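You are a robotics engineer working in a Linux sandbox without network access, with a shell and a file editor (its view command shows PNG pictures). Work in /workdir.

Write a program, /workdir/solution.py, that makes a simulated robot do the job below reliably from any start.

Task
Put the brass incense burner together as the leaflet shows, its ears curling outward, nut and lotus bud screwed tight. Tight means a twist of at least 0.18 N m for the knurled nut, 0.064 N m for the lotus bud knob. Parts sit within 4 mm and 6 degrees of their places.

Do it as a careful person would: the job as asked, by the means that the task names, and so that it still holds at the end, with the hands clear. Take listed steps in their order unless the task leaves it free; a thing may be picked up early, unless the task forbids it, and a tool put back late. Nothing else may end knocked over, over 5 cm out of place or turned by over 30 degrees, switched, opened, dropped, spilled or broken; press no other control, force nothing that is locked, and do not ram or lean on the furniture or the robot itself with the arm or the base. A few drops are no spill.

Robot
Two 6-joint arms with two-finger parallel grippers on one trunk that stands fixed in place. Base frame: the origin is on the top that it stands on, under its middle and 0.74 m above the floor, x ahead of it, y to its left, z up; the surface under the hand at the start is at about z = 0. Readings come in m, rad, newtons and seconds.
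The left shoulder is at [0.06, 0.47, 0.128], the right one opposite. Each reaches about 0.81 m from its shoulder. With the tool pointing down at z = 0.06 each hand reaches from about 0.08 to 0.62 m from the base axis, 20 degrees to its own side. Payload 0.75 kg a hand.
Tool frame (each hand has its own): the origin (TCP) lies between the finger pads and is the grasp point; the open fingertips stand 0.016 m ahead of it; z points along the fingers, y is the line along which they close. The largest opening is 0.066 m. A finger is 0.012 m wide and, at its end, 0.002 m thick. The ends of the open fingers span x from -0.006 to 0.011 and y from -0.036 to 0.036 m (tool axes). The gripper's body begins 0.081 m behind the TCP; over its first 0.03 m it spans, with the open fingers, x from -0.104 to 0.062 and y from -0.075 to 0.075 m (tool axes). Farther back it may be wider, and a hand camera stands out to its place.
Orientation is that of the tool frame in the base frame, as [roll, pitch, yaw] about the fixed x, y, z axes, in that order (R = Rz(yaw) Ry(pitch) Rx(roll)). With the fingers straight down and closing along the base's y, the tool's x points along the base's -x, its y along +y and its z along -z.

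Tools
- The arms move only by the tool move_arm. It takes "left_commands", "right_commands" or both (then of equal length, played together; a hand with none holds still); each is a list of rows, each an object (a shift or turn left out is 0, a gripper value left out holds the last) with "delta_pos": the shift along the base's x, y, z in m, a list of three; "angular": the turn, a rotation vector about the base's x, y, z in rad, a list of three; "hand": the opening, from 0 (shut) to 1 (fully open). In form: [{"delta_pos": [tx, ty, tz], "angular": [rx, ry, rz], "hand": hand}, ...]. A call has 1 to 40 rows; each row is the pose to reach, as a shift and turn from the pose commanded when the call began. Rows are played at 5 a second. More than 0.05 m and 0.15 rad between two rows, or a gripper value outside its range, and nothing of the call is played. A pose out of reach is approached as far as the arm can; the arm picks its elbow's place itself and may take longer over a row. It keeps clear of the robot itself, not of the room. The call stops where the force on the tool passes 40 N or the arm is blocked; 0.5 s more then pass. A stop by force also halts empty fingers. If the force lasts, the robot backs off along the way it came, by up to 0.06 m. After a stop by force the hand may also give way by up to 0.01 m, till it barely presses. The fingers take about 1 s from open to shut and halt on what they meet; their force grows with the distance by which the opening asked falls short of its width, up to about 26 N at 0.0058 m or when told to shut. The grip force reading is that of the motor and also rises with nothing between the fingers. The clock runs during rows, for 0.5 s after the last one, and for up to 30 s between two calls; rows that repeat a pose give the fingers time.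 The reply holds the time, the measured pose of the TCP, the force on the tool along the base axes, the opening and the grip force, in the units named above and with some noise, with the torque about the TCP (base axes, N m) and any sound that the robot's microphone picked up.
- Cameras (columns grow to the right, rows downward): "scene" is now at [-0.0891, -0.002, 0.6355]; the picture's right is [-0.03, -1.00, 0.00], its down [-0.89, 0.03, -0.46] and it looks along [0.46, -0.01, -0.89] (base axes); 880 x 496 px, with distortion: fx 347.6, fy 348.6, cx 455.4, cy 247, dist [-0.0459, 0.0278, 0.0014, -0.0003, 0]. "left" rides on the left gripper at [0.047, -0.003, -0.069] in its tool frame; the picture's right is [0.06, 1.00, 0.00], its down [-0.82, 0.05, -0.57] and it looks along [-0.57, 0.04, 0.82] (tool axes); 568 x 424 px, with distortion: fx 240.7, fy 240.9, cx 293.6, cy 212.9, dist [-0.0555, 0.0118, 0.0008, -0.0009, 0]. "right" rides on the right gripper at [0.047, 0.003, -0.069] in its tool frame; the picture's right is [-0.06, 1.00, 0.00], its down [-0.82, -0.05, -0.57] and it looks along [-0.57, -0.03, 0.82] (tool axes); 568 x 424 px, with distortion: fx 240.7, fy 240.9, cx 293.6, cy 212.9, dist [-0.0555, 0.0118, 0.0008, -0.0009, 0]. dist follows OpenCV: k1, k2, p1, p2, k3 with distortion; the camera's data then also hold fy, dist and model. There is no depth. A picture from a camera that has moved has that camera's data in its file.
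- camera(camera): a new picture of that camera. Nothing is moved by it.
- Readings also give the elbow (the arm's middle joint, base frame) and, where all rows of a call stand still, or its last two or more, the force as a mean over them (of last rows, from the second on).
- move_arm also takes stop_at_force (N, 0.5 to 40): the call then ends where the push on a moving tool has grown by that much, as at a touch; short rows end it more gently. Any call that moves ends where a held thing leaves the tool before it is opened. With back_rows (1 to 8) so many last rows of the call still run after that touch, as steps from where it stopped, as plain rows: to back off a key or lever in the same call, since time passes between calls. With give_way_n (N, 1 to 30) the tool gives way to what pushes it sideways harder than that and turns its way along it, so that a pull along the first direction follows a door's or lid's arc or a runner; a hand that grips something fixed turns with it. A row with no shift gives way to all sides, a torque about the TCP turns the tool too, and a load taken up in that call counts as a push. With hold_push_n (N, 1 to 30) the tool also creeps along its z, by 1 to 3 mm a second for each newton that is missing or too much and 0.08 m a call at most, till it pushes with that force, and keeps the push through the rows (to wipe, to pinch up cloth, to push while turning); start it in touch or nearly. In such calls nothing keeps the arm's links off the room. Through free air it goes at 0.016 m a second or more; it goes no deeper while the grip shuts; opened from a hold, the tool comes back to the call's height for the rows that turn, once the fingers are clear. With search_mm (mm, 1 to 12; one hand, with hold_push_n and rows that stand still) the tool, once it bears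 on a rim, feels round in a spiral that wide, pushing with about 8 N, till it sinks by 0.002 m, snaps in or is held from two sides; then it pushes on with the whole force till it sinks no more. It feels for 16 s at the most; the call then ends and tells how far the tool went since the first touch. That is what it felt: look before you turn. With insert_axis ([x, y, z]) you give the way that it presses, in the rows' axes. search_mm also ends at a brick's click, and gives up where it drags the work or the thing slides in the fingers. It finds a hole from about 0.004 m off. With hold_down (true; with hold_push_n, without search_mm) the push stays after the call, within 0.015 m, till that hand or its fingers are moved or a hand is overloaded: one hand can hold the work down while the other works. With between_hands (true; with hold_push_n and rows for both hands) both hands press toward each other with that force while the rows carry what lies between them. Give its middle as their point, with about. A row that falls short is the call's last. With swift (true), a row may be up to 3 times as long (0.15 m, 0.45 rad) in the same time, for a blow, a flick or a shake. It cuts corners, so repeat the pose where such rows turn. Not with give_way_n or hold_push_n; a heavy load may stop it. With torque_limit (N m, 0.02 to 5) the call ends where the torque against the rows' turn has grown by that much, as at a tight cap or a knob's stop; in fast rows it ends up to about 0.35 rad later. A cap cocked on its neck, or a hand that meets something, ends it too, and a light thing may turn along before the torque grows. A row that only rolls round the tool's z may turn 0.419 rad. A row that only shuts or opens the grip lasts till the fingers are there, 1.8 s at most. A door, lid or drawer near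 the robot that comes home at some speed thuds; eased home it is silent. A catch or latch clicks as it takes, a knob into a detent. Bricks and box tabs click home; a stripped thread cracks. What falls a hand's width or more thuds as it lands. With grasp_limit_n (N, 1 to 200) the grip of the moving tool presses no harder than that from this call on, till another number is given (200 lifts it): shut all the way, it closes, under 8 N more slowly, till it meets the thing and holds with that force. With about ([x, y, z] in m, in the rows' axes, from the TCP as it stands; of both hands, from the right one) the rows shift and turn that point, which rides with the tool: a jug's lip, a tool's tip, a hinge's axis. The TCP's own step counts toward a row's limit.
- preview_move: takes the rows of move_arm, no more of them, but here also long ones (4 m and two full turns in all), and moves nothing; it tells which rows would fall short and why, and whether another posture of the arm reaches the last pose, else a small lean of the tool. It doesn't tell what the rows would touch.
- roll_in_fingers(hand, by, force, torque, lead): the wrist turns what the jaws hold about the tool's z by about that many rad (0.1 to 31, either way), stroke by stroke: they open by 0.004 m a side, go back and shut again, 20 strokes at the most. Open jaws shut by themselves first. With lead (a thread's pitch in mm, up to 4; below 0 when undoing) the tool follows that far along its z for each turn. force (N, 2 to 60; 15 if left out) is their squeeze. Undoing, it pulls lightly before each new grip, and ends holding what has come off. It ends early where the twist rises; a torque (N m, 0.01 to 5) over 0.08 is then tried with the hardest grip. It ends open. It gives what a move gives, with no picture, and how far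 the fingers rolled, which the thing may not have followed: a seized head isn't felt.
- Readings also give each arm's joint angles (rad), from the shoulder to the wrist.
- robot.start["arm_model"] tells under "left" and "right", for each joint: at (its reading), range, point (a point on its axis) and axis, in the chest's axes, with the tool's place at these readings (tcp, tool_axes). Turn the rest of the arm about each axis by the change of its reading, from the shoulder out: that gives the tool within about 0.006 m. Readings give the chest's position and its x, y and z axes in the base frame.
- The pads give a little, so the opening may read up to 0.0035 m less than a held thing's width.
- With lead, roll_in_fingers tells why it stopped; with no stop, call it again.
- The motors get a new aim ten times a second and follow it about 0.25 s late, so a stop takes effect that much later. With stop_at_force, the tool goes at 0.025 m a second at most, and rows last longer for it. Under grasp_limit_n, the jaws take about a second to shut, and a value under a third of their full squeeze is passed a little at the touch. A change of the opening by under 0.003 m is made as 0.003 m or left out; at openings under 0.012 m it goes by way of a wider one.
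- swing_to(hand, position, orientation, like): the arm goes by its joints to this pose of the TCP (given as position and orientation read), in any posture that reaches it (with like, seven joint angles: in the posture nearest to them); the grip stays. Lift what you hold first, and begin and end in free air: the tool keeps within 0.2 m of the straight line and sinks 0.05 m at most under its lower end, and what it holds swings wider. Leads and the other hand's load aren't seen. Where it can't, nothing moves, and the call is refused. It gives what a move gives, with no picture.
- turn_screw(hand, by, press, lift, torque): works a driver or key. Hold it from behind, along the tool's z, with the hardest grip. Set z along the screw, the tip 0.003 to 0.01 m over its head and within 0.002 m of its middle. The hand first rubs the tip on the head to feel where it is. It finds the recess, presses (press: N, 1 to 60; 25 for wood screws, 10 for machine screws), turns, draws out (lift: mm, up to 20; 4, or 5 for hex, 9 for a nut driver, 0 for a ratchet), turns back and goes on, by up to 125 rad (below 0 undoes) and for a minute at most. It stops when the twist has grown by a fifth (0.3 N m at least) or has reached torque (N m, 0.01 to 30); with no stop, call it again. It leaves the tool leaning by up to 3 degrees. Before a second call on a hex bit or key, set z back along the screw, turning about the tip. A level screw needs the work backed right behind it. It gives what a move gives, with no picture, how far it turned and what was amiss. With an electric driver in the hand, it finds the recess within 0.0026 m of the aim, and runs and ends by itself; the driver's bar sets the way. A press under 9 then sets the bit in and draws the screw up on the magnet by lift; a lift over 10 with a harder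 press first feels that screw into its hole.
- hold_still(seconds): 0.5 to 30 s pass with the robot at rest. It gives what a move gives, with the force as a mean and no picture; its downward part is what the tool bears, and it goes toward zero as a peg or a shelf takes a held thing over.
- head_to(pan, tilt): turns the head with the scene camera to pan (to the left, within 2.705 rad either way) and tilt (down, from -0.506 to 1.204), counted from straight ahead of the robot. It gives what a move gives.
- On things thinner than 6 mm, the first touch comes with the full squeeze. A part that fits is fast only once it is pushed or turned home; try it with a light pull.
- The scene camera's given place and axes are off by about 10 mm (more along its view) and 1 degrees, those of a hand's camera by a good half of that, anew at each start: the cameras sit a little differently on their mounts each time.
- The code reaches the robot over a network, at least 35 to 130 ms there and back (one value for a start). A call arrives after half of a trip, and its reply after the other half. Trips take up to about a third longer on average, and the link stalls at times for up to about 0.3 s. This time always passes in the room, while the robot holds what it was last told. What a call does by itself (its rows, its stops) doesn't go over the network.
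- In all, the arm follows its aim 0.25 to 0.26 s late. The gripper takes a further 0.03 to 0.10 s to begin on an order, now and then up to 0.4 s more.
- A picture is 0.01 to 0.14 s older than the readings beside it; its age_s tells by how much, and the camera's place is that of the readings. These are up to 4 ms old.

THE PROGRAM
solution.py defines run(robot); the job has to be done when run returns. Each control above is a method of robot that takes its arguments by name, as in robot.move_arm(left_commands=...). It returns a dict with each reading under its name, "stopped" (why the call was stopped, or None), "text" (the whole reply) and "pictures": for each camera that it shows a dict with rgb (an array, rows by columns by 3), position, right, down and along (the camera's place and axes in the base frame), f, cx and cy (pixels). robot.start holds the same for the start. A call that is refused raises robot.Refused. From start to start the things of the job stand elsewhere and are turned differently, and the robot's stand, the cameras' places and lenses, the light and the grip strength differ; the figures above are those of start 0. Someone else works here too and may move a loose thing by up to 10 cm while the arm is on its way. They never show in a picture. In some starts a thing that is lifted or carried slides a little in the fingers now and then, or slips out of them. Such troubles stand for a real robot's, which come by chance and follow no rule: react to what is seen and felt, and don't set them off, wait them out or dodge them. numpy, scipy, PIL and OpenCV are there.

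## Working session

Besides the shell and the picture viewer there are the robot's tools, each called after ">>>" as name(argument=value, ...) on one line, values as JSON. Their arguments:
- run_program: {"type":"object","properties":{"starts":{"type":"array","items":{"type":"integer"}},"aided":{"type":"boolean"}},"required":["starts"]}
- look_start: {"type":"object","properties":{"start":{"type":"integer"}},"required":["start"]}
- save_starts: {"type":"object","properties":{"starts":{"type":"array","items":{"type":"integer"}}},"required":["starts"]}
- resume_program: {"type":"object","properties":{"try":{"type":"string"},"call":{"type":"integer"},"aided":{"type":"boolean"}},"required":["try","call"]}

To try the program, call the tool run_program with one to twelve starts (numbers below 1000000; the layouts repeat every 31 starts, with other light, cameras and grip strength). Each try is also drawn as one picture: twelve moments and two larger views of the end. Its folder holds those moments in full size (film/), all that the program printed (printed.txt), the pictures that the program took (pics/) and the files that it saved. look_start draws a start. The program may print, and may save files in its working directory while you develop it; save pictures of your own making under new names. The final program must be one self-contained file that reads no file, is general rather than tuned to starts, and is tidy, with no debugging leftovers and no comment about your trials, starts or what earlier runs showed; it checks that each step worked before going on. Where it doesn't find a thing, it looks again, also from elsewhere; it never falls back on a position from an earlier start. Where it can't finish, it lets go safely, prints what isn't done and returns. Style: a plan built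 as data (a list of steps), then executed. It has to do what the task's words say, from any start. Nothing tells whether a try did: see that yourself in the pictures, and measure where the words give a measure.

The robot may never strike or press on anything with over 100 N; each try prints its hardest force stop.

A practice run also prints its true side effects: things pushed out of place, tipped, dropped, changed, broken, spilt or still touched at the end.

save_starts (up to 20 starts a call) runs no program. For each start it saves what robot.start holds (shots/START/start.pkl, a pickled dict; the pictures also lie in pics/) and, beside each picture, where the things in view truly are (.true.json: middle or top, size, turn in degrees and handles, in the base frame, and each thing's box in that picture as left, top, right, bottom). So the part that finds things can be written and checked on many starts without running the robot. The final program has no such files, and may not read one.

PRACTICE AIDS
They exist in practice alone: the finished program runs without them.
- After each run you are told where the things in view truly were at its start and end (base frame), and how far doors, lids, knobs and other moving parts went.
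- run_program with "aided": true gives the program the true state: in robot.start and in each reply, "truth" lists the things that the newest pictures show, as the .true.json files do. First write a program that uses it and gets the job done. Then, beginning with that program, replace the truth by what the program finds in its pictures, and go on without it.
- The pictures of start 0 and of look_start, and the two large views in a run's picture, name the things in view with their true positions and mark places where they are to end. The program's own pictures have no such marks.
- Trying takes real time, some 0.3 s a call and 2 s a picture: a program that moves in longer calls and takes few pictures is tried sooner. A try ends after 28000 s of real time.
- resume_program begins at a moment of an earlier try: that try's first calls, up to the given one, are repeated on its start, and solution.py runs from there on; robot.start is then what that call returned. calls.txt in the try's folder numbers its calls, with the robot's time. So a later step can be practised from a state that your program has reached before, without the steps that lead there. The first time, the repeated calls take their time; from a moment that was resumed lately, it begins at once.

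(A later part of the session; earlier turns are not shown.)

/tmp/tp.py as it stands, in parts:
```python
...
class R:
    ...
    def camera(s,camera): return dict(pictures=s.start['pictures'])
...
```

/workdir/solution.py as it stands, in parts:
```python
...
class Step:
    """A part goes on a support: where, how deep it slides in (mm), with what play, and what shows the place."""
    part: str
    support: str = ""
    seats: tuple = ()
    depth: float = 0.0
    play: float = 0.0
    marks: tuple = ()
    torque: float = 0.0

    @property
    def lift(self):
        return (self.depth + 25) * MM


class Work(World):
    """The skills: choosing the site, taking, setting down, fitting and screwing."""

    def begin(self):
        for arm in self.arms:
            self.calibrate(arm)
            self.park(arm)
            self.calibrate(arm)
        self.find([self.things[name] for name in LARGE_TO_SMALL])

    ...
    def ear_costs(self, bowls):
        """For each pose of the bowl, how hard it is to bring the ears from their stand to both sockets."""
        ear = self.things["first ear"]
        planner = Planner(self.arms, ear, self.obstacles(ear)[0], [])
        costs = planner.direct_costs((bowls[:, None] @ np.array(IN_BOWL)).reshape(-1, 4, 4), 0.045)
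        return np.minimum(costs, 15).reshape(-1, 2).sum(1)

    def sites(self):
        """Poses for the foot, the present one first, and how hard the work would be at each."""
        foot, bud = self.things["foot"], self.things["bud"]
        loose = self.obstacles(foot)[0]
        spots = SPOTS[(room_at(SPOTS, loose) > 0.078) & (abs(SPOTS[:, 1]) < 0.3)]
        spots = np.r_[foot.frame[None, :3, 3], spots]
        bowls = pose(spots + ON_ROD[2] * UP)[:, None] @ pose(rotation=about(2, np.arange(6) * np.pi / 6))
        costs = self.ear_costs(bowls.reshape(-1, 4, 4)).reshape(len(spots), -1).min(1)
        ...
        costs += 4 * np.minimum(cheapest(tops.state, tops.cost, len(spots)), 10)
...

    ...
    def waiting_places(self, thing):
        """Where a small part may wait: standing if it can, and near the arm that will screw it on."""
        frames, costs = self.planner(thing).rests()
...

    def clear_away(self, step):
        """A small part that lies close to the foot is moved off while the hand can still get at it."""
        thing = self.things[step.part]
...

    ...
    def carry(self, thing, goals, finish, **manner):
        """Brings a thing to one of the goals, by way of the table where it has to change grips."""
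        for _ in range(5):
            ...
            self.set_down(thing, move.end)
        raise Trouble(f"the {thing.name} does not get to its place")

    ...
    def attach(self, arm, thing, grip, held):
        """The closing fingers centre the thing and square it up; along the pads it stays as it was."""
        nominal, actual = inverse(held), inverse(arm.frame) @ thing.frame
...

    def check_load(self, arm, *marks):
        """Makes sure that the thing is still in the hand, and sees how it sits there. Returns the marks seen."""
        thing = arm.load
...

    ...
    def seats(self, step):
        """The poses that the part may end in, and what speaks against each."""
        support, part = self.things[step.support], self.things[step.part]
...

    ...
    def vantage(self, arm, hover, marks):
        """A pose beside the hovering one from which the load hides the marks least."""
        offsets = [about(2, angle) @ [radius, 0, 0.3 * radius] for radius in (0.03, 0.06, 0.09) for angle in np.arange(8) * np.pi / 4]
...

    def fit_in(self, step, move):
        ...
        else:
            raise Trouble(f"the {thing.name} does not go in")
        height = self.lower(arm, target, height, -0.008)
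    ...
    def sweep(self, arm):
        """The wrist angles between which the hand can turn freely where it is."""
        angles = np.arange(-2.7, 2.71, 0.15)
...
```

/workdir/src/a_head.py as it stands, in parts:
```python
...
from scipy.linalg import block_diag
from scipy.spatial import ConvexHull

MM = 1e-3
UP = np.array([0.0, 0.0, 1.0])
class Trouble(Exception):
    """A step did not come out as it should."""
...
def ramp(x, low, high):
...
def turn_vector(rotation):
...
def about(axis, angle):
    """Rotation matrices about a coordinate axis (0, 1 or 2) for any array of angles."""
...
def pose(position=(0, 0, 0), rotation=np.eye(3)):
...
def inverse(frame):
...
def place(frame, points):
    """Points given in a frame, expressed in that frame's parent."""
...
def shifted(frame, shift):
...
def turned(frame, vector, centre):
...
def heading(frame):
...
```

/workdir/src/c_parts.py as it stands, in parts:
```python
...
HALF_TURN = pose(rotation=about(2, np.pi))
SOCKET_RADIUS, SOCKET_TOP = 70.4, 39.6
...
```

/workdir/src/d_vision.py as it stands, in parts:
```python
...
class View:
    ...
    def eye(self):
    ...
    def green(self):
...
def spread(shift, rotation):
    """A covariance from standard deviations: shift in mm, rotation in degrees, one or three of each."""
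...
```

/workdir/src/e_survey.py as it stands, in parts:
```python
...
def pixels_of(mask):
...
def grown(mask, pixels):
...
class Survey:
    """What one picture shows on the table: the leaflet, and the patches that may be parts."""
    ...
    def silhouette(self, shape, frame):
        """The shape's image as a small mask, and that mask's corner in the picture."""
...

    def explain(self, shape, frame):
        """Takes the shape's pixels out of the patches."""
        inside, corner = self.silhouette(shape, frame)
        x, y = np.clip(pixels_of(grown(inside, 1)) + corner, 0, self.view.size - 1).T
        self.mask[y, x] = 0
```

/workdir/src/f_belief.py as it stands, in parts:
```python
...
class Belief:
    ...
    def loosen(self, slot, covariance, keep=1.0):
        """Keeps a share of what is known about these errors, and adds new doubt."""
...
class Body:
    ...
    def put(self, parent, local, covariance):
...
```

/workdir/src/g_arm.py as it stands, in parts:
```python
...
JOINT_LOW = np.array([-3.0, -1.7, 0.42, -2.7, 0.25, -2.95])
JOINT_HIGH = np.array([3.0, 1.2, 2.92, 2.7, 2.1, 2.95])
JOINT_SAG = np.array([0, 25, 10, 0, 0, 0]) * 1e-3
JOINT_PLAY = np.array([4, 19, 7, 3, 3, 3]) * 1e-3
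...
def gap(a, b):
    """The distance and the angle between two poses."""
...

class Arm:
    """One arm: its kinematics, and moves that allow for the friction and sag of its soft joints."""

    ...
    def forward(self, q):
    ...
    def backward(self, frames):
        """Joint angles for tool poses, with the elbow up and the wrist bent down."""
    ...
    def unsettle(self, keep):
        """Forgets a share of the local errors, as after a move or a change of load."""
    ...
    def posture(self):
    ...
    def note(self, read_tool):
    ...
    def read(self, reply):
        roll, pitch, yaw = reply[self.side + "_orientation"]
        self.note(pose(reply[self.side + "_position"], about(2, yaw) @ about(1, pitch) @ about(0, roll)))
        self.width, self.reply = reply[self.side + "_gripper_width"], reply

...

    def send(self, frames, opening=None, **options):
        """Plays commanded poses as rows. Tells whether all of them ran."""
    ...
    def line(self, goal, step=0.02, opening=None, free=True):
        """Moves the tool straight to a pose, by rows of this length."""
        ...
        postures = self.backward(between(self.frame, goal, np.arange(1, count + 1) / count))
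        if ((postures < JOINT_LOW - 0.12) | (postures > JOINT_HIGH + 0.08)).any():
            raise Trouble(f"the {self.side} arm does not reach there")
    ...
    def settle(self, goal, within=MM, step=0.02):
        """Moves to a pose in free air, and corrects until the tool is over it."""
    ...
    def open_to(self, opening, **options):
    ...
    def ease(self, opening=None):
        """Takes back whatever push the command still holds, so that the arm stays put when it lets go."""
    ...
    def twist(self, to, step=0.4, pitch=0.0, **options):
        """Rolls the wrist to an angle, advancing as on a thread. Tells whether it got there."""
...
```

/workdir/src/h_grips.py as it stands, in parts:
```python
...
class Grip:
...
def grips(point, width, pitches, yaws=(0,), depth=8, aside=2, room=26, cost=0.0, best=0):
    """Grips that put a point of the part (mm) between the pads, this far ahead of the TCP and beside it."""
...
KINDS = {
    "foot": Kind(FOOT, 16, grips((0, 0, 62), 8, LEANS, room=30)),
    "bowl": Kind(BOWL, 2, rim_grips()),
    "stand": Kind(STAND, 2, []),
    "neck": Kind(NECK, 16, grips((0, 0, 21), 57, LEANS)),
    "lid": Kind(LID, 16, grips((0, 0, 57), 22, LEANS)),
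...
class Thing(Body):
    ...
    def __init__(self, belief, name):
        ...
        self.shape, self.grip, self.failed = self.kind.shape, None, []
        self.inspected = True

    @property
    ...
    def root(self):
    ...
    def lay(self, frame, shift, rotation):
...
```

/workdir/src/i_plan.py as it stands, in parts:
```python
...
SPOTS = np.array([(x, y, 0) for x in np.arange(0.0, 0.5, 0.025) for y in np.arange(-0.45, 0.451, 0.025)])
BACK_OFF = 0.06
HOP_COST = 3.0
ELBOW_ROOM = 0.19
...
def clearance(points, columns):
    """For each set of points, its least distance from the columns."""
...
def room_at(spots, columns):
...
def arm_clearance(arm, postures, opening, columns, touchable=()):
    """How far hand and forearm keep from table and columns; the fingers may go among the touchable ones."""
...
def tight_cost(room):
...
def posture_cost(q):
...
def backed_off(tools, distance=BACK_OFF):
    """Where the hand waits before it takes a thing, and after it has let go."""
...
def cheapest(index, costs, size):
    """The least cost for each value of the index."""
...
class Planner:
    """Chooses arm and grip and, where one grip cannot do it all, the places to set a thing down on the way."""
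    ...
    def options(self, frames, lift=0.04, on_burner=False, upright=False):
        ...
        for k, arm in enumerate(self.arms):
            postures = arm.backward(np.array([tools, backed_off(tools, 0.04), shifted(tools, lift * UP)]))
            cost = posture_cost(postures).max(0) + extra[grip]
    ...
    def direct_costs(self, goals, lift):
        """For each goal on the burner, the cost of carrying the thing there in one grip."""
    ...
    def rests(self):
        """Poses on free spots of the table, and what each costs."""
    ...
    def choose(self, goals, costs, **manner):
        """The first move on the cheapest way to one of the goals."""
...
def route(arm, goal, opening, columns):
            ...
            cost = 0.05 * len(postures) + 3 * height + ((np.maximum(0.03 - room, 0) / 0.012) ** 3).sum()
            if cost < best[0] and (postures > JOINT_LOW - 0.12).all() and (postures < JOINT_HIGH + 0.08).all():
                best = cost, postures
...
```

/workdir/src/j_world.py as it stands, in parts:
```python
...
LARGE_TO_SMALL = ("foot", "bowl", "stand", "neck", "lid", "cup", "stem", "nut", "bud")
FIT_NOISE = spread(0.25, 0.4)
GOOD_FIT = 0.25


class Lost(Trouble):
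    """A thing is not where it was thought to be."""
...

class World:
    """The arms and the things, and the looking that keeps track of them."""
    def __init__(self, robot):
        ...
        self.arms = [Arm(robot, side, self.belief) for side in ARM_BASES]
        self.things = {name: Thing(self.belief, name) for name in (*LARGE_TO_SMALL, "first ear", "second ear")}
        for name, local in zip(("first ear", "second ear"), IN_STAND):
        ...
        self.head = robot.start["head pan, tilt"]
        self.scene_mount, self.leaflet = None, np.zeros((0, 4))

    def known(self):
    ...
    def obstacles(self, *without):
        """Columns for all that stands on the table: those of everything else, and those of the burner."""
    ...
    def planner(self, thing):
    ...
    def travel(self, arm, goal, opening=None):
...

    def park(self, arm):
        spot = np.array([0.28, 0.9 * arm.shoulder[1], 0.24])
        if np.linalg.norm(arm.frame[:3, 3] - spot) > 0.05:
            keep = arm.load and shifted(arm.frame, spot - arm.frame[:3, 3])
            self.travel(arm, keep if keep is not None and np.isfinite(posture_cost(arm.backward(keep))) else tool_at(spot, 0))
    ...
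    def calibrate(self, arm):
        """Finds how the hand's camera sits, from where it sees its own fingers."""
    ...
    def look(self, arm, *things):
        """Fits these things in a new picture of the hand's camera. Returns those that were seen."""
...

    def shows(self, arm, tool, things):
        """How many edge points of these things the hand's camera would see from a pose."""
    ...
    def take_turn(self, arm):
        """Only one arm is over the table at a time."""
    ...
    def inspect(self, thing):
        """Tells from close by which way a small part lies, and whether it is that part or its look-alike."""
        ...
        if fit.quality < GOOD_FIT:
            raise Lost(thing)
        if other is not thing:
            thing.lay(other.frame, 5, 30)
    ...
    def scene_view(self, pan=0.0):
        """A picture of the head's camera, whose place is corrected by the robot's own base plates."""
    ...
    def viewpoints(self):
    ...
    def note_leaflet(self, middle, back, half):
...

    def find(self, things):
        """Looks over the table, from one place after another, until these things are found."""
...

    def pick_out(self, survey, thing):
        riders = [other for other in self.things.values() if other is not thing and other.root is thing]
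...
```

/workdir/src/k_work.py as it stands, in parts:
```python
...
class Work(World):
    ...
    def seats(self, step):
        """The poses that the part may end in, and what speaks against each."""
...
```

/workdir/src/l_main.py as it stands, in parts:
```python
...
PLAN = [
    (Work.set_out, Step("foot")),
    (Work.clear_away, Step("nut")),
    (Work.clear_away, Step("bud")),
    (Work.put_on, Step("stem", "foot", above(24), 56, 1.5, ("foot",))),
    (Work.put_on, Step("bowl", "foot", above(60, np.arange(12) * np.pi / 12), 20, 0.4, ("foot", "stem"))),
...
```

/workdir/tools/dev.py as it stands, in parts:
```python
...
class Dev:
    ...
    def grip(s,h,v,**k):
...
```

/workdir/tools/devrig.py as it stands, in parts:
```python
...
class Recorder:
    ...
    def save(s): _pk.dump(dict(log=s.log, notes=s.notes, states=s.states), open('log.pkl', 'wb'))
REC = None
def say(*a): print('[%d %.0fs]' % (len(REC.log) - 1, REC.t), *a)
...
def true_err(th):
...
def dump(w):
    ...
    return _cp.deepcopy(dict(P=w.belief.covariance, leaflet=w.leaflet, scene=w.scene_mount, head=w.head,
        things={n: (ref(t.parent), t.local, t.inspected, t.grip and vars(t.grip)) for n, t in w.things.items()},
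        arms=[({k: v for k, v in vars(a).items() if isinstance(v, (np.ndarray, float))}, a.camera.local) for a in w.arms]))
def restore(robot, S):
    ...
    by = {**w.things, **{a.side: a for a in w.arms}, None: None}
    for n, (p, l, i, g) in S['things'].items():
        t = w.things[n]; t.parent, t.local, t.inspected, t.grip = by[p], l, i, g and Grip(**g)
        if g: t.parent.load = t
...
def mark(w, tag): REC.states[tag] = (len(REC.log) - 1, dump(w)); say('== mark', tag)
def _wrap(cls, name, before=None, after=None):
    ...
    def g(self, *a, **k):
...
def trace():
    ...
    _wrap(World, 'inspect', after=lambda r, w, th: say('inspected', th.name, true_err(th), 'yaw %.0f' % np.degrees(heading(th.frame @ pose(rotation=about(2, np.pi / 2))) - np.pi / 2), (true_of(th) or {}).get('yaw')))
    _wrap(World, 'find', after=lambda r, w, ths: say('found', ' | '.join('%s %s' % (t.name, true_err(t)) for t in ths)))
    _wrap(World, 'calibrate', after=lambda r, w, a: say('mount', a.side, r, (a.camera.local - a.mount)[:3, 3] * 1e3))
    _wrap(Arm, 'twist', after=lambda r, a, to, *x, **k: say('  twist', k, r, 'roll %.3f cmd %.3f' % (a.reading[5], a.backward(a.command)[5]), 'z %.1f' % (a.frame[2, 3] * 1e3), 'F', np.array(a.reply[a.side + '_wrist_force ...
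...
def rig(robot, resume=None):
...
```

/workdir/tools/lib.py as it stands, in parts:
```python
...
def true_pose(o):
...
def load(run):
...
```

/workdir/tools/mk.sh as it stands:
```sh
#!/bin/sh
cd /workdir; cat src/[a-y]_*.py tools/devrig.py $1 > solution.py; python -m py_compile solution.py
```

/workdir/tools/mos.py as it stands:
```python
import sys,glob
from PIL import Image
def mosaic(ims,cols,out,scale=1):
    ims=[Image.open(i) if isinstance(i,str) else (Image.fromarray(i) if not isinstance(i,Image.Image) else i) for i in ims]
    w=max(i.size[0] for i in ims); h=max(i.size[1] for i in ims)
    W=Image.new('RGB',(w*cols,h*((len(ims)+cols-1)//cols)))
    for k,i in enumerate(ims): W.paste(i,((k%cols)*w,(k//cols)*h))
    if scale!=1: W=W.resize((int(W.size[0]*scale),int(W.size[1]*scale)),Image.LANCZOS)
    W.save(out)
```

View /tmp/o.png

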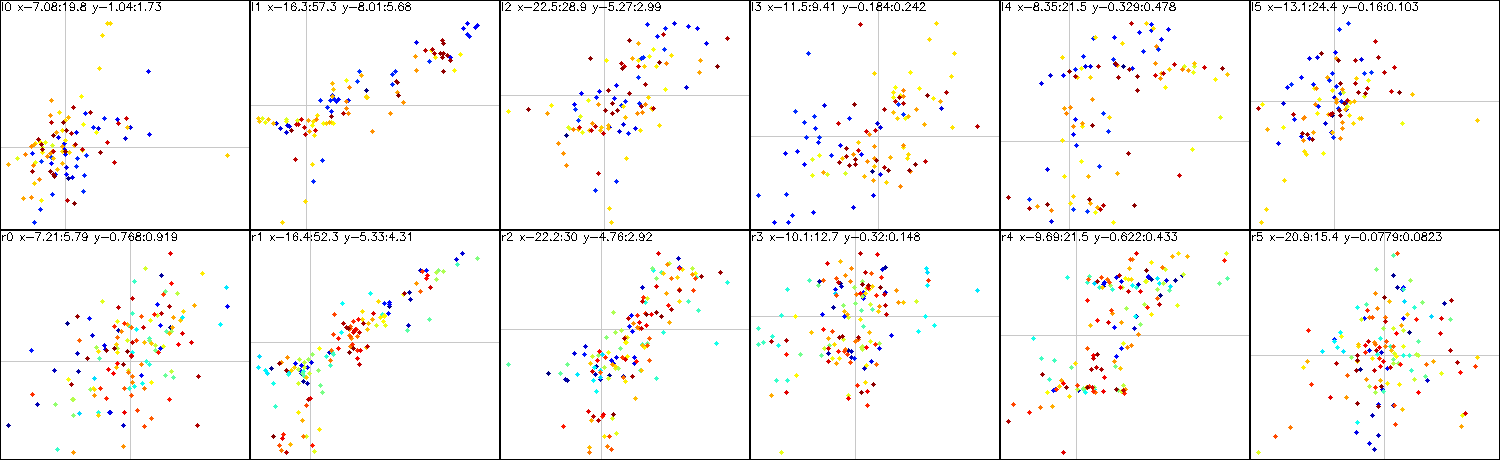

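```bash
cd /workdir
cat >> tools/lib.py <<'E'
def state_of(run,tag):
    D=load(run); g=dict(globals()); exec(open('/workdir/tools/devrig.py').read(),g)
    class R: start=D['log'][0][2]
    return g['restore'](R,D['states'][tag][1]),D
E
cat > /tmp/q4.py <<'E'
import sys; sys.path.insert(0,'/workdir/tools')
from lib import *
w,D=state_of('015','put_on bud'); th=w.things['bud']; th.lay(true_pose([o for o in D['log'][415][2]['truth'] if 'knob' in o['name']][0]),1,1)
step=PLAN[-1][1]
for k in range(3):
    m=w.planner(th).choose(*w.seats(step),lift=step.lift,on_burner=True,upright=True)
    T=m.start@m.grip.frame; E=m.end@m.grip.frame
    print(m.arm.side,m.cost,m.final,m.end[:3,3],m.end[2,2]); 
    for d in (0,.04,.06): print(m.arm.backward(backed_off(T,d)),m.arm.backward(backed_off(E,d)))
    if m.final: break
    th.lay(m.end,1,1)
E
OMP_NUM_THREADS=1 python /tmp/q4.py
```

```text
left 7.990814227156639 False [ 0.4 -0.   0. ] 1.0
[-0.6  1.   0.7 -0.5  1.9 -0.8] [-0.7  0.9  1.1 -1.   1.1  1.7]
[-0.6  1.1  0.5 -0.5  2.1 -0.8] [-0.7  0.8  1.1 -1.   1.1  1.7]
[-0.5  1.2  0.2 -0.5  2.2 -0.9] [-0.7  0.8  1.1 -1.   1.1  1.6]
right 0.0011604850966767802 True [ 0.2 -0.   0.2] 0.9999868373581324
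[ 0.9  0.8  1.1 -0.   1.3  0.1] [ 1.3  0.3  1.2 -0.   1.6 -0.1]
[ 0.9  0.7  1.  -0.   1.4  0.1] [ 1.3  0.3  1.1 -0.   1.7 -0.1]
[ 0.9  0.7  1.  -0.   1.5  0.1] [ 1.3  0.3  1.  -0.   1.8 -0.1]
```

```bash
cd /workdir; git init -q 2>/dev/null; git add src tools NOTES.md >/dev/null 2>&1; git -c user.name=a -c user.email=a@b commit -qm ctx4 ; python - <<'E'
import re
def sub(f,a,b):
    s=open(f).read(); assert s.count(a)==1,(f,a,s.count(a)); open(f,'w').write(s.replace(a,b))
g='src/g_arm.py'
sub(g,"JOINT_SAG = np.array([0, 25, 10, 0, 0, 0]) * 1e-3","JOINT_SAG = np.array([0, 21, 9, 0, 4, 0]) * 1e-3")
sub(g,'''class Arm:
    """One arm''','''def within_limits(postures):
    return bool(((postures > JOINT_LOW - 0.12) & (postures < JOINT_HIGH + 0.08)).all())


class Arm:
    """One arm''')
sub(g,"        if ((postures < JOINT_LOW - 0.12) | (postures > JOINT_HIGH + 0.08)).any():","        if not within_limits(postures):")
sub(g,'''    def send(self, frames''','''    def restate(self):
        """Gives the command anew as a whole pose. Rows only shift it, so this is how it gets known exactly."""
        self.command = self.forward(self.reading - self.sag)
        self.read(self.robot.swing_to(hand=self.side, position=self.command[:3, 3].tolist(),
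                                      orientation=Rotation.from_matrix(self.command[:3, :3]).as_euler("xyz").tolist(),
                                      like=list(self.reply[self.side + "_joint angles"])))

    def send(self, frames''')
sub(g,'''        roll, pitch, yaw = reply[self.side + "_orientation"]
        self.note(pose(reply[self.side + "_position"], about(2, yaw) @ about(1, pitch) @ about(0, roll)))
''','''        self.note(pose(reply[self.side + "_position"], Rotation.from_euler("xyz", reply[self.side + "_orientation"]).as_matrix()))
''')
sub('src/a_head.py',"from scipy.spatial import ConvexHull\n","from scipy.spatial import ConvexHull\nfrom scipy.spatial.transform import Rotation\n")
p='src/i_plan.py'
sub(p,"            if cost < best[0] and (postures > JOINT_LOW - 0.12).all() and (postures < JOINT_HIGH + 0.08).all():","            if cost < best[0] and within_limits(postures):")
sub(p,"BACK_OFF = 0.06\n","BACK_OFF = 0.04\n")
sub(p,"backed_off(tools, 0.04)","backed_off(tools)")
E
cat > src/k_work.py <<'E'

# ---------------------------------------------------------------- doing the work

PECKS = [np.zeros(3)] * 2 + [about(2, 2.4 * k) @ [0.75 * MM * np.sqrt(k), 0, 0] for k in range(1, 16)]
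THREAD_PITCH = 1.2 * MM
SCREW_OPENING = 0.038


@dataclass
class Step:
    """A part goes on a support: where, how deep it slides in (mm), with what play, and what shows the place.
    A threaded part also has the length of its thread (mm) and the twist that makes it tight."""
    part: str
    support: str = ""
    seats: tuple = ()
    depth: float = 0.0
    play: float = 0.0
    marks: tuple = ()
    thread: float = 0.0
    torque: float = 0.0

    @property
    def lift(self):
        return (self.depth + 25) * MM


class Work(World):
    """The skills: choosing the site, taking, setting down, fitting and screwing."""

    def begin(self, _):
        for arm in self.arms:
            arm.restate()
            self.calibrate(arm)
            self.park(arm)
            self.calibrate(arm)
        self.missing = [self.things[name] for name in LARGE_TO_SMALL]
        self.find()

    # ------------------------------------------------------------ where to build

    def ear_costs(self, bowls):
        """For each pose of the bowl, how hard it is to bring the ears from their stand to both sockets."""
        ear = self.things["first ear"]
        planner = Planner(self.arms, ear, self.obstacles(ear)[0], [])
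        costs = planner.direct_costs((bowls[:, None] @ np.array(IN_BOWL)).reshape(-1, 4, 4), 0.045)
        return np.minimum(costs, 15).reshape(-1, 2).sum(1)

    def sites(self):
        """Poses for the foot, the present one first, and how hard the work would be at each."""
        foot, bud = self.things["foot"], self.things["bud"]
        loose = self.obstacles(foot)[0]
        spots = SPOTS[(room_at(SPOTS, loose) > 0.078) & (abs(SPOTS[:, 1]) < 0.3)]
        spots = np.r_[foot.frame[None, :3, 3], spots]
        bowls = pose(spots + ON_ROD[2] * UP)[:, None] @ pose(rotation=about(2, np.arange(6) * np.pi / 6))
        costs = self.ear_costs(bowls.reshape(-1, 4, 4)).reshape(len(spots), -1).min(1)
        tops = Planner(self.arms, bud, loose, []).options(pose(spots + 0.18 * UP), 0.03, upright=True)
        costs += 4 * np.minimum(cheapest(tops.state, tops.cost, len(spots)), 10)
        costs += 100 * np.maximum(0.13 - room_at(spots, [column for column in loose if column[3] > 0.2]), 0)
        for name in ("lid", "cup", "neck", "stand"):
            costs += 30 * np.maximum(0.16 - np.linalg.norm((spots - self.things[name].middle)[:, :2], axis=1), 0)
        costs[1:] += tight_cost(room_at(spots[1:], loose) - 0.066) + 1.5 * HOP_COST + 5 * np.linalg.norm(spots[1:] - spots[0], axis=1)
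        return pose(spots, foot.frame[:3, :3]), costs

    def set_out(self, step):
        foot = self.things[step.part]
        sites, costs = self.sites()
        if costs.argmin() or foot.grip:
            self.carry(foot, lambda: (sites[1:], costs[1:]), lambda move: self.set_down(foot, move.end))

    def waiting_places(self, thing):
        """Where a small part may wait: standing if it can, and near the arm that will screw it on."""
        frames, costs = self.planner(thing).rests()
        shoulder = min((arm.shoulder for arm in self.arms), key=lambda at: np.linalg.norm(at - self.things["foot"].middle))
        reach = np.linalg.norm((frames[:, :3, 3] - shoulder)[:, :2], axis=1)
        return frames, costs + 2 * HOP_COST * (frames[:, 2, 2] < 0.9) + 1.5 * HOP_COST * ramp(reach, 0.48, 0.54)

    def clear_away(self, step):
        """A small part that lies close to the foot is moved off while the hand can still get at it."""
        thing = self.things[step.part]
        if thing.grip or np.linalg.norm((thing.middle - self.things["foot"].middle)[:2]) < ELBOW_ROOM - 0.02:
            self.carry(thing, lambda: self.waiting_places(thing), lambda move: self.set_down(thing, move.end))

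    # ------------------------------------------------------------ taking and setting down

    def carry(self, thing, goals, finish, **manner):
        """Brings a thing to one of the goals, by way of the table where it has to change grips."""
        for _ in range(5):
            if not thing.grip:
                self.take_stock()
                if not thing.inspected:
                    self.inspect(thing)
                self.take(thing, self.planner(thing).choose(*goals(), **manner))
            move = self.planner(thing).choose(*goals(), **manner)
            if move.final:
                return finish(move)
            self.set_down(thing, move.end)
        raise Trouble(f"the {thing.name} does not get to its place")

    def reach_for(self, arm, thing, held, opening, marks):
        """Brings the open hand down round a thing by sight. The marks are what has to stay in view."""
        self.take_turn(arm)
        hovers = [backed_off(thing.frame @ held, distance) for distance in (0.06, 0.05, BACK_OFF)]
        self.travel(arm, next((tool for tool in hovers if within_limits(arm.backward(tool))), hovers[-1]), opening)
        self.see(arm, *marks)
        for distance in (0.035, 0.018):
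            arm.settle(backed_off(thing.frame @ held, distance), 2.5 * MM)
            self.see(arm, marks[-1])
        arm.settle(thing.frame @ held, 1.5 * MM, 0.008)
        self.look(arm, marks[-1])
        if gap(arm.frame, thing.frame @ held)[0] > 2 * MM:
            arm.settle(thing.frame @ held, 1.5 * MM, 0.008)

    def take(self, thing, move):
        arm, grip = move.arm, move.grip
        held = inverse(thing.frame) @ move.start @ grip.frame
        thing.failed.append((arm, thing.frame @ held))
        self.reach_for(arm, thing, held, grip.opening, [thing.parent, thing] if thing.parent else [thing])
        arm.open_to(0, grasp_limit_n=200)
        if not -0.005 < arm.width - grip.width < 0.004 or arm.width < 0.3 * grip.width:
            arm.open_to(grip.opening)
            raise self.lose(thing)
        self.attach(arm, thing, grip, held)
        arm.line(shifted(arm.frame, 0.035 * UP), 0.008, free=False)
        arm.unsettle(0.5)
        self.check_load(arm)

    def attach(self, arm, thing, grip, held):
        """The closing fingers centre the thing and square it up; along the pads it stays as it was."""
        nominal, actual = inverse(held), inverse(arm.frame) @ thing.frame
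        local = turned(nominal, turn_vector(actual[:3, :3] @ nominal[:3, :3].T) * [0, 1, 0], np.zeros(3))
        local = shifted(local, (place(actual, held[:3, 3]) - place(local, held[:3, 3])) * [1, 0, 1])
        thing.put(arm, local, spread([1.2, 0.4, 1.2], [1.5, 2, 1.5]))
        thing.grip, arm.load = Grip(inverse(local), arm.width, grip.opening, 0), thing

    def has_slipped_out(self, arm):
        return arm.width < arm.load.grip.width - max(0.25 * arm.load.grip.width, 1.5 * MM)

    def check_load(self, arm, *marks):
        """Makes sure that the thing is still in the hand, and sees how it sits there. Returns the marks seen."""
        thing = arm.load
        if self.has_slipped_out(arm):
            raise Trouble(f"the {thing.name} has slipped out")
        seen = self.look(arm, thing, *marks)
        thing.grip.frame = inverse(thing.local)
        return [mark for mark in marks if mark in seen]

    def detach(self, arm):
        thing, frame = arm.load, arm.load.frame
        thing.grip = arm.load = None
        thing.lay(frame, 3, 5)
        return thing

    def lower(self, arm, aim, height, lowest, firm=(0, 0)):
        """Lowers the load stride by stride till it is borne or has reached the lowest height; between the two
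        firm heights it is pushed on through some friction. Returns the height reached."""
        level = height
        while height > lowest + 0.1 * MM:
            sliding = firm[0] < level < firm[1]
            height = max(height - (0.007 if sliding or level > 0.012 else 0.004), lowest)
            arm.line(shifted(aim, height * UP), 0.003, free=False)
            level = (arm.frame - aim)[2, 3]
            if level > height + (0.011 if firm[0] < level < firm[1] else 0.003):
                break
        return level

    def let_go(self, arm):
        opening = arm.load.grip.opening
        arm.ease()
        arm.open_to(min(arm.width + 0.008, opening))
        arm.open_to(opening)
        self.detach(arm)

    def withdraw(self, arm):
        arm.line(backed_off(arm.frame), 0.01, free=False)
        arm.unsettle(0.7)

    def set_down(self, thing, frame):
        arm = thing.parent
        self.travel(arm, shifted(frame, 0.035 * UP) @ inverse(thing.local))
        self.check_load(arm)
        aim = frame @ inverse(thing.local)
        arm.settle(shifted(aim, 0.016 * UP), 3 * MM)
        self.lower(arm, aim, 0.016, -0.016)
        self.let_go(arm)
        thing.lay(shifted(frame, (thing.frame - frame)[:3, 3] * [1, 1, 0]), 3, 4)
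        self.withdraw(arm)
        self.see(arm, thing)
        thing.failed.clear()

    # ------------------------------------------------------------ fitting a part

    def seats(self, step):
        """The poses that the part may end in, and what speaks against each."""
        support, part = self.things[step.support], self.things[step.part]
        frames = support.frame @ np.array(step.seats)
        if step.part == "bowl":
            return frames, self.ear_costs(frames)
        if part.kind is KINDS["ear"]:
            taken = [min(np.linalg.norm(other.frame[:3, 3] - frame[:3, 3]) for other in self.known() if other is not part) < 0.01
                     for frame in frames]
            near = np.linalg.norm(frames[:, :3, 3] - self.things["stand"].middle, axis=1)
            return frames, np.where(taken, np.inf, 50 * (near.max() - near))
        return frames, np.zeros(len(frames))

    def put_on(self, step):
        thing = self.things[step.part]
        if not thing.seated:
            self.carry(thing, lambda: self.seats(step), lambda move: self.fit_in(step, move),
                       lift=step.lift, on_burner=True, upright=bool(step.thread))

    def vantage(self, arm, hover, marks):
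        """A pose beside the hovering one from which the load hides the marks least."""
        offsets = [about(2, angle) @ [radius, 0, 0.3 * radius] for radius in (0.03, 0.06, 0.09) for angle in np.arange(8) * np.pi / 4]
        tools = shifted(hover, np.array([0 * UP, *offsets]))
        loose, burner = self.obstacles()
        postures = arm.backward(tools)
        room = np.minimum(arm_clearance(arm, postures, arm.width, loose + burner),
                          clearance(place(tools @ arm.load.local, arm.load.shape.corners), loose + burner))
        shown = np.array([self.shows(arm, tool, marks) for tool in tools])
        costs = (0.2 * (posture_cost(postures) + tight_cost(room + 0.005)) - 6 * np.sqrt(shown / (shown.max() + 1))
                 + 20 * np.linalg.norm((tools - hover)[:, :3, 3], axis=1))
        return tools[costs.argmin()]

    def fit_in(self, step, move):
        thing, support, arm = self.things[step.part], self.things[step.support], move.arm
        marks, depth = [self.things[name] for name in step.marks], step.depth * MM
        seat = inverse(support.frame) @ move.end
        home = (step.thread + min(0.6 * (step.depth - step.thread), 5)) * MM

        def aim(height=0.0):
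            return shifted(support.frame @ seat, height * UP) @ inverse(thing.local)

        self.travel(arm, self.vantage(arm, aim(step.lift), marks))
        if not self.check_load(arm, *marks):
            raise self.lose(support.root)
        arm.settle(aim(depth + 0.015), 2 * MM)
        self.check_load(arm, *marks)
        for offset in PECKS:
            arm.settle(shifted(aim(depth + 0.005), offset), 0.7 * MM)
            self.check_load(arm, *marks)
            target = shifted(aim(), offset)
            if gap(arm.frame, shifted(target, (depth + 0.005) * UP))[0] > 1.5 * MM:
                arm.settle(shifted(target, (depth + 0.005) * UP), 0.7 * MM)
            height = self.lower(arm, target, depth + 0.005, (step.thread - 8) * MM, (home, depth - 0.004))
            if height < home:
                break
        else:
            raise Trouble(f"the {thing.name} does not go in")
        if step.thread:
            self.detach(arm)
            thing.put(support, shifted(seat, step.thread * MM * UP), spread([0.2, 0.2, 1], [0.3, 0.3, 0]))
            thing.seated = True
            self.stroke(arm, step, self.sweep(arm)[1])
            return
        self.let_go(arm)
        thing.put(support, seat, spread([step.play, step.play, 0.3], [0.4, 0.4, 3]))
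        thing.seated = True
        self.withdraw(arm)
        self.look(arm, *marks, thing)

    # ------------------------------------------------------------ screwing

    def sweep(self, arm):
        """The wrist angles between which the hand can turn freely where it is."""
        angles = np.arange(-2.7, 2.71, 0.15)
        postures = arm.posture + np.outer(angles - arm.posture[5], np.eye(6)[5])
        blocked = angles[arm_clearance(arm, postures, SCREW_OPENING, *self.obstacles()) < 0.008]
        return (max(blocked[blocked < arm.posture[5] - 0.15] + 0.15, default=-2.7),
                min(blocked[blocked > arm.posture[5] + 0.15] - 0.15, default=2.7))

    def bear_down(self, arm, distance):
        arm.line(shifted(arm.frame, -distance * UP), free=False)

    def stroke(self, arm, step, to):
        """Turns a gripped part on along its thread and lets go of it. Tells whether it turned freely."""
        thing = self.things[step.part]
        arm.ease()
        self.bear_down(arm, 0.002)
        start = arm.reading[5]
        free = arm.twist(to, pitch=THREAD_PITCH, torque_limit=0.55 * step.torque)
        thing.local = shifted(thing.local, -THREAD_PITCH * UP * (arm.reading[5] - start) / (2 * np.pi))
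        arm.ease()
        arm.open_to(SCREW_OPENING)
        return free

    def regrip(self, arm, step, angle, squeeze):
        """Turns the open hand back, looks, and takes the part again."""
        thing, marks = self.things[step.part], [self.things[name] for name in step.marks]
        arm.twist(angle)
        self.belief.loosen(thing.root.slot, spread([1, 1, 0], [0, 0, 5]))
        self.belief.loosen(thing.slot, spread([0, 0, 0.7], 0))
        self.look(arm, *marks, thing)
        tool = thing.frame @ thing.kind.grips[0].frame
        tool = tool @ pose(rotation=about(2, heading(inverse(tool) @ arm.frame)))
        if gap(arm.frame, tool)[0] > 1.2 * MM:
            arm.settle(tool, 1.2 * MM)
        arm.ease()
        arm.open_to(0, grasp_limit_n=squeeze)

    def hand_on(self, step):
        """The arm whose open hand is round a threaded part; one is brought there if need be."""
        thing = self.things[step.part]
        for arm in self.arms:
            if np.linalg.norm(arm.frame[:3, 3] - thing.middle) < 0.025:
                return arm
        planner = self.planner(thing)
        ways = planner.options(thing.frame[None], on_burner=True, upright=True)
        if not len(ways.cost):
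            raise Trouble(f"no hand gets at the {thing.name}")
        arm, grip = planner.holds[ways.hold[ways.cost.argmin()]]
        held = inverse(thing.frame) @ ways.frame[ways.cost.argmin()] @ grip.frame
        self.reach_for(arm, thing, held, SCREW_OPENING, [self.things[step.marks[0]]])
        return arm

    def screw(self, step):
        arm = self.hand_on(step)
        low, high = self.sweep(arm)
        for _ in range(10):
            self.regrip(arm, step, low, 14)
            if not self.stroke(arm, step, high):
                break
        self.tighten(arm, step, low)
        self.withdraw(arm)

    def tighten(self, arm, step, low):
        for _ in range(2):
            self.regrip(arm, step, max(low, -0.5), 200)
            self.bear_down(arm, 0.005)
            arm.twist(arm.reading[5] + 0.8, 0.025, torque_limit=1.4 * step.torque)
            arm.ease()
            arm.open_to(SCREW_OPENING)

    # ------------------------------------------------------------ when something goes wrong

    def back_out(self):
        """Frees both hands, upward, and notes what they have lost."""
        for arm in self.arms:
            arm.ease()
            if arm.load and self.has_slipped_out(arm):
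                self.lose(self.detach(arm))
            if not arm.load:
                arm.open_to(max(arm.width, SCREW_OPENING))
            if not self.is_parked(arm):
                rises = [shifted(arm.frame, rise * UP) for rise in (0.07, 0.05, 0.03, 0)]
                arm.line(next((tool for tool in rises if within_limits(arm.backward(tool))), arm.frame), 0.01, free=False)
            arm.restate()

    def perform(self, action, step):
        """Does one step, and after a mishap gets its bearings and tries again."""
        trouble = None
        for _ in range(6):
            try:
                if trouble:
                    self.back_out()
                    self.find()
                return action(self, step)
            except (Trouble, self.robot.Refused) as reason:
                trouble = reason
        raise Trouble(str(trouble))

    def finish(self):
        """Puts down whatever is still held, and takes both hands away."""
        self.back_out()
        for arm in self.arms:
            if arm.load:
                self.set_down(arm.load, self.planner(arm.load).choose(*self.planner(arm.load).rests()).end)
            self.park(arm)
E
cat > src/l_main.py <<'E'

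# ---------------------------------------------------------------- the plan

def above(height, yaws=(0,)):
    return [pose(height * MM * UP, about(2, yaw)) for yaw in yaws]


ON_ROD = 60 * MM * UP
IN_BOWL = [side @ pose([SOCKET_RADIUS * MM, 0, 19 * MM]) for side in (np.eye(4), HALF_TURN)]
NUT_ON_ROD = Step("nut", "foot", above(63.5), 16.5, 0.3, ("bowl",), thread=8.5, torque=0.18)
BUD_ON_LID = Step("bud", "lid", above(61.6), 11.4, 0.3, ("lid",), thread=6, torque=0.064)
PLAN = [
    (Work.begin, Step("parts")),
    (Work.set_out, Step("foot")),
    (Work.clear_away, Step("nut")),
    (Work.clear_away, Step("bud")),
    (Work.put_on, Step("stem", "foot", above(24), 56, 1.5, ("foot",))),
    (Work.put_on, Step("bowl", "foot", above(60, np.arange(12) * np.pi / 12), 20, 0.4, ("foot", "stem"))),
    (Work.put_on, NUT_ON_ROD),
    (Work.screw, NUT_ON_ROD),
    (Work.put_on, Step("first ear", "bowl", IN_BOWL, 20.6, 0.5, ("bowl",))),
    (Work.put_on, Step("second ear", "bowl", IN_BOWL, 20.6, 0.5, ("bowl",))),
    (Work.put_on, Step("neck", "bowl", above(49.6), 6.4, 1.2, ("bowl",))),
    (Work.put_on, Step("cup", "neck", above(6), 22, 1.0, ("neck",))),
    (Work.put_on, Step("lid", "neck", above(10.5), 31.5, 1.2, ("neck", "cup"))),
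    (Work.put_on, BUD_ON_LID),
    (Work.screw, BUD_ON_LID),
]
E
python - <<'E'
def sub(f,a,b):
    s=open(f).read(); assert s.count(a)==1,(f,a,s.count(a)); open(f,'w').write(s.replace(a,b))
j='/workdir/src/j_world.py'
s=open(j).read()
a=s.index('class Lost('); b=s.index('class World:')
open(j,'w').write(s[:a]+s[b:])
sub(j,"        self.scene_mount, self.leaflet = None, np.zeros((0, 4))\n","        self.scene_mount, self.leaflet, self.missing = None, np.zeros((0, 4)), []\n")
sub(j,'''    def park(self, arm):
        spot = np.array([0.28, 0.9 * arm.shoulder[1], 0.24])
        if np.linalg.norm(arm.frame[:3, 3] - spot) > 0.05:
''','''    def is_parked(self, arm):
        return np.linalg.norm(arm.frame[:3, 3] - PARKING[arm.side]) < 0.05

    def park(self, arm):
        spot = PARKING[arm.side]
        if not self.is_parked(arm):
''')
sub(j,"GOOD_FIT = 0.25\n",'GOOD_FIT = 0.25\nPARKING = {"left": np.array([0.28, 0.42, 0.24]), "right": np.array([0.28, -0.42, 0.24])}\n')
sub(j,'''    def shows(self''','''    def lose(self, thing):
        """Notes a thing as one to look for, and returns the trouble to raise."""
        if thing not in self.missing:
            self.missing.append(thing)
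        return Trouble(f"the {thing.name} is not where it was")

    def see(self, arm, *things):
        seen = self.look(arm, *things)
        for thing in things:
            if thing not in seen:
                raise self.lose(thing.root)

    def shows(self''')
sub(j,"            raise Lost(thing)\n","            raise self.lose(thing)\n")
s=open(j).read()
a=s.index('    def find(self'); b=s.index('    def pick_out(')
open(j,'w').write(s[:a]+'''    def note_gone(self, survey):
        """A thing has gone where the bare table shows in its place."""
        for thing in self.known():
            if thing.parent is None and survey.bare_share(thing.shape, thing.frame) > 0.75:
                self.lose(thing)

    def take_stock(self):
        self.note_gone(Survey(self.scene_view()))
        self.find()

    def find(self):
        """Looks over the table, from one place after another, until all that is missing is found."""
        for view in self.viewpoints() if self.missing else ():
            survey = Survey(view)
            if survey.leaflet and not len(self.leaflet):
                self.note_leaflet(*survey.leaflet)
            for thing in self.known():
                if thing.root not in self.missing:
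                    survey.explain(thing.shape, thing.frame)
            self.missing = [thing for thing in self.missing if not self.pick_out(survey, thing)]
            if not self.missing:
                return
        if self.missing:
            raise Trouble(f"the {self.missing[0].name} is not to be seen")

'''+s[b:])
sub('/workdir/src/e_survey.py','''    def explain(self, shape, frame):
        """Takes the shape's pixels out of the patches."""
        inside, corner = self.silhouette(shape, frame)
        x, y = np.clip(pixels_of(grown(inside, 1)) + corner, 0, self.view.size - 1).T
        self.mask[y, x] = 0
''','''    def covered(self, shape, frame, margin=0):
        """The rows and columns of the pixels that the shape covers."""
        inside, corner = self.silhouette(shape, frame)
        return tuple(np.clip(pixels_of(grown(inside, margin)) + corner, 0, self.view.size - 1).T[::-1])

    def bare_share(self, shape, frame):
        return self.view.green[self.covered(shape, frame)].mean()

    def explain(self, shape, frame):
        """Takes the shape's pixels out of the patches."""
        self.mask[self.covered(shape, frame, 1)] = 0
''')
sub('/workdir/src/h_grips.py',"        self.inspected = True\n","        self.inspected, self.seated = True, False\n")
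d='/workdir/tools/devrig.py'
sub(d,"(ref(t.parent), t.local, t.inspected, t.grip and vars(t.grip))","(ref(t.parent), t.local, t.inspected, t.grip and vars(t.grip), t.seated)")
sub(d,"    for n, (p, l, i, g) in S['things'].items():\n","    for n, (p, l, i, g, *z) in S['things'].items():\n        w.things[n].seated = bool(z and z[0])\n")
sub(d,"    _wrap(World, 'find', after=lambda r, w, ths: say('found', ' | '.join('%s %s' % (t.name, true_err(t)) for t in ths)))\n",
"    _wrap(World, 'pick_out', after=lambda r, w, sv, t: say('found', r, t.name, r and true_err(t)))\n    _wrap(World, 'lose', before=lambda w, t: say('LOSE', t.name, _tb.extract_stack()[-3].name))\n    _wrap(Work, 'back_out', before=lambda w: say('BACK OUT', [l.strip() for l in _tb.format_exc().split('\\n')[-2:]]))\n    _wrap(Trouble, '__init__', before=lambda e, *a: say('TROUBLE', *a, [f.name for f in _tb.extract_stack()[-8:-2] if f.name != 'g']))\n    _wrap(Work, 'fit_in', before=lambda w, st, m: mark(w, 'in ' + st.part))\n    _wrap(Work, 'tighten', before=lambda w, a, st, *x: mark(w, 'tighten ' + st.part))\n")
open(d,'a').write('''def steps(w, first=0, last=99):
    try:
        for act, step in PLAN[first:last]:
            mark(w, act.__name__ + ' ' + step.part); w.perform(getattr(Work, act.__name__), step)
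        say('ALL DONE')
    except Trouble: say('GIVEN UP')
    except Exception: say('CRASH', _tb.format_exc()[-900:])
    try: w.finish(); REC.camera(camera='scene')
    except Exception: say('FINISH FAILED', _tb.format_exc()[-600:])
    REC.save()
''')
E
cat > /tmp/t4.py <<'E'
def run(robot):
    w=rig(robot,('015','put_on bud'))
    for a in w.arms: a.read(robot.start); a.restate(); a.sag=JOINT_SAG.copy()
    steps(w,13)
E
cat > /tmp/t3.py <<'E'
def run(robot):
    steps(rig(robot))
E
tools/mk.sh /tmp/t4.py
```

```text
bash: git: command not found
```

>>> resume_program(try="015_start0", call=415, aided=true)

```text
start 0: the program ran to its end; ended at 834 s after 171 calls; force stops 0; side effects: none; picture: runs/016_start0/film.png
truly, at the start (base frame, m): burner foot middle [0.181, -0.047, 0.04], turned 111.0 degrees; burner stem middle [0.399, -0.427, 0.018], turned 64.0 degrees; burner bowl middle [0.182, 0.143, 0.028], turned -93.0 degrees; burner ear middle [0.187, 0.3, 0.05], turned -102.0 degrees; burner ear middle [0.204, 0.377, 0.05], turned 78.0 degrees; burner neck middle [0.337, -0.226, 0.014], turned -102.0 degrees; copper ash cup middle [0.282, -0.368, 0.018], turned 109.0 degrees; burner lid middle [0.456, 0.251, 0.037], turned 105.0 degrees; knurled nut middle [0.108, -0.239, 0.013], turned -2.0 degrees; lotus bud knob middle [0.424, 0.134, 0.013], turned -170.0 degrees; leaflet middle [0.58, -0.165, 0.133], turned -94.0 degrees; ear stand middle [0.195, 0.339, 0.014], turned -102.0 degrees
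truly, at the end (base frame, m): burner foot middle [0.181, -0.047, 0.04], turned 110.0 degrees; burner stem middle [0.181, -0.047, 0.042], turned 129.0 degrees; burner bowl middle [0.181, -0.047, 0.088], turned -165.0 degrees; burner ear middle [0.262, -0.025, 0.122], turned 15.0 degrees; burner ear middle [0.1, -0.068, 0.122], turned -165.0 degrees; burner neck middle [0.182, -0.047, 0.123], turned -67.0 degrees; burner lid middle [0.182, -0.048, 0.156], turned -56.0 degrees; lotus bud knob middle [0.182, -0.048, 0.203], turned -2.0 degrees; ear stand middle [0.196, 0.337, 0.014], turned -100.0 degrees; leaflet middle [0.58, -0.165, 0.133], turned -94.0 degrees
 752s]    fit r bud q 0.53 n 134 s 9 [0.3 0.3 0.6] [ 0.9 -1.  -0. ]
[120 752s]        lid err [-2.8  2.6  2.6] tilt 0 | bud err [-3.2  2.7  1.7] tilt 0
[123 756s]   regrip h 62.6 in hand [-0.  -0.  23.4] w 25.7 {'bud': (0.204, -155.0), 'lid': (0.156, 10.0), 'foot': (0.04, 110.0)}
[126 765s]   twist {'pitch': 0.0012, 'torque_limit': 0.0352} True roll 2.697 cmd 2.700 z 206.9 F [-0.9 -4.3 -0.6] Tz -0.03 w 25.5
[129 770s]   twist {} True roll -2.688 cmd -2.700 z 207.3 F [0.7 6.7 2.9] Tz -0.00 w 37.5
[130 770s]    fit r lid q 0.63 n 162 s 1 [-0.1 -1.3  0.1] [-0.1  0.3 -2.1]
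[130 770s]    fit r bud q 0.58 n 124 s 6 [-0.4 -0.4 -0.4] [ 0.5 -1.  -0. ]
[130 770s]        lid err [-3.1  1.6  2.6] tilt 0 | bud err [-3.5  1.6  0.5] tilt 0
[132 774s]   regrip h 61.4 in hand [-0.4  0.1 23.9] w 25.7 {'bud': (0.204, -102.0), 'lid': (0.156, 8.0), 'foot': (0.04, 110.0)}
[135 781s] !! move_arm stopped in row 12 (right hand): the torque grew by the amount asked; the commanded pose is now the measured one []
[135 781s]   twist {'pitch': 0.0012, 'torque_limit': 0.0352} False roll 1.078 cmd 1.078 z 205.7 F [ 0.3 -1.7 -0.1] Tz 0.03 w 25.7
[137 783s] == mark tighten bud
[138 785s]   twist {} True roll -0.514 cmd -0.500 z 212.2 F [-1.3 -6.3 -5.7] Tz -0.00 w 37.7
[139 785s]    fit r lid q 0.54 n 174 s 1 [ 0.4 -1.   0.8] [ 0.4 -0.2  0.8]
[139 785s]    fit r bud q 0.56 n 127 s 97 [ 0.6 -1.4  1.6] [-4.3  1.  -2.8]
[139 785s]        lid err [-3.   0.8  2.6] tilt 0 | bud err [-3.  -0.2  2.2] tilt 0
[145 791s]   regrip h 62.1 in hand [ 1.8  0.1 31.1] w 25.5 {'bud': (0.203, 42.0), 'lid': (0.156, -15.0), 'foot': (0.04, 110.0)}
[147 793s] !! move_arm stopped in row 4 (right hand): the torque grew by the amount asked; the commanded pose is now the measured one []
[147 793s]   twist {'torque_limit': 0.0896} False roll -0.490 cmd -0.490 z 215.7 F [-1.  -4.7  0.1] Tz 0.01 w 25.5
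[150 796s]   twist {} True roll -0.500 cmd -0.500 z 214.2 F [ 3.3 11.8  5.8] Tz 0.04 w 38.5
[151 796s]    fit r lid q 0.61 n 167 s 1 [-0.6 -0.5  0. ] [ 0.2  0.2 -3.2]
[151 796s]    fit r bud q 0.56 n 116 s 2 [-0.2 -0.1  0. ] [-0.8 -0.  -0.1]
[151 796s]        lid err [-3.3  1.3  2.6] tilt 0 | bud err [-3.4  0.3  2.2] tilt 0
[157 803s]   regrip h 62.1 in hand [ 0.3  3.1 29.1] w 25.5 {'bud': (0.203, 43.0), 'lid': (0.157, -13.0), 'foot': (0.04, 110.0)}
[159 817s]   twist {'torque_limit': 0.0896} True roll 0.291 cmd 0.300 z 213.1 F [ 0.5  2.7 10.5] Tz -0.16 w 25.5
[162 821s] ALL DONE
[162 821s] BACK OUT ['NoneType: None', '']
```

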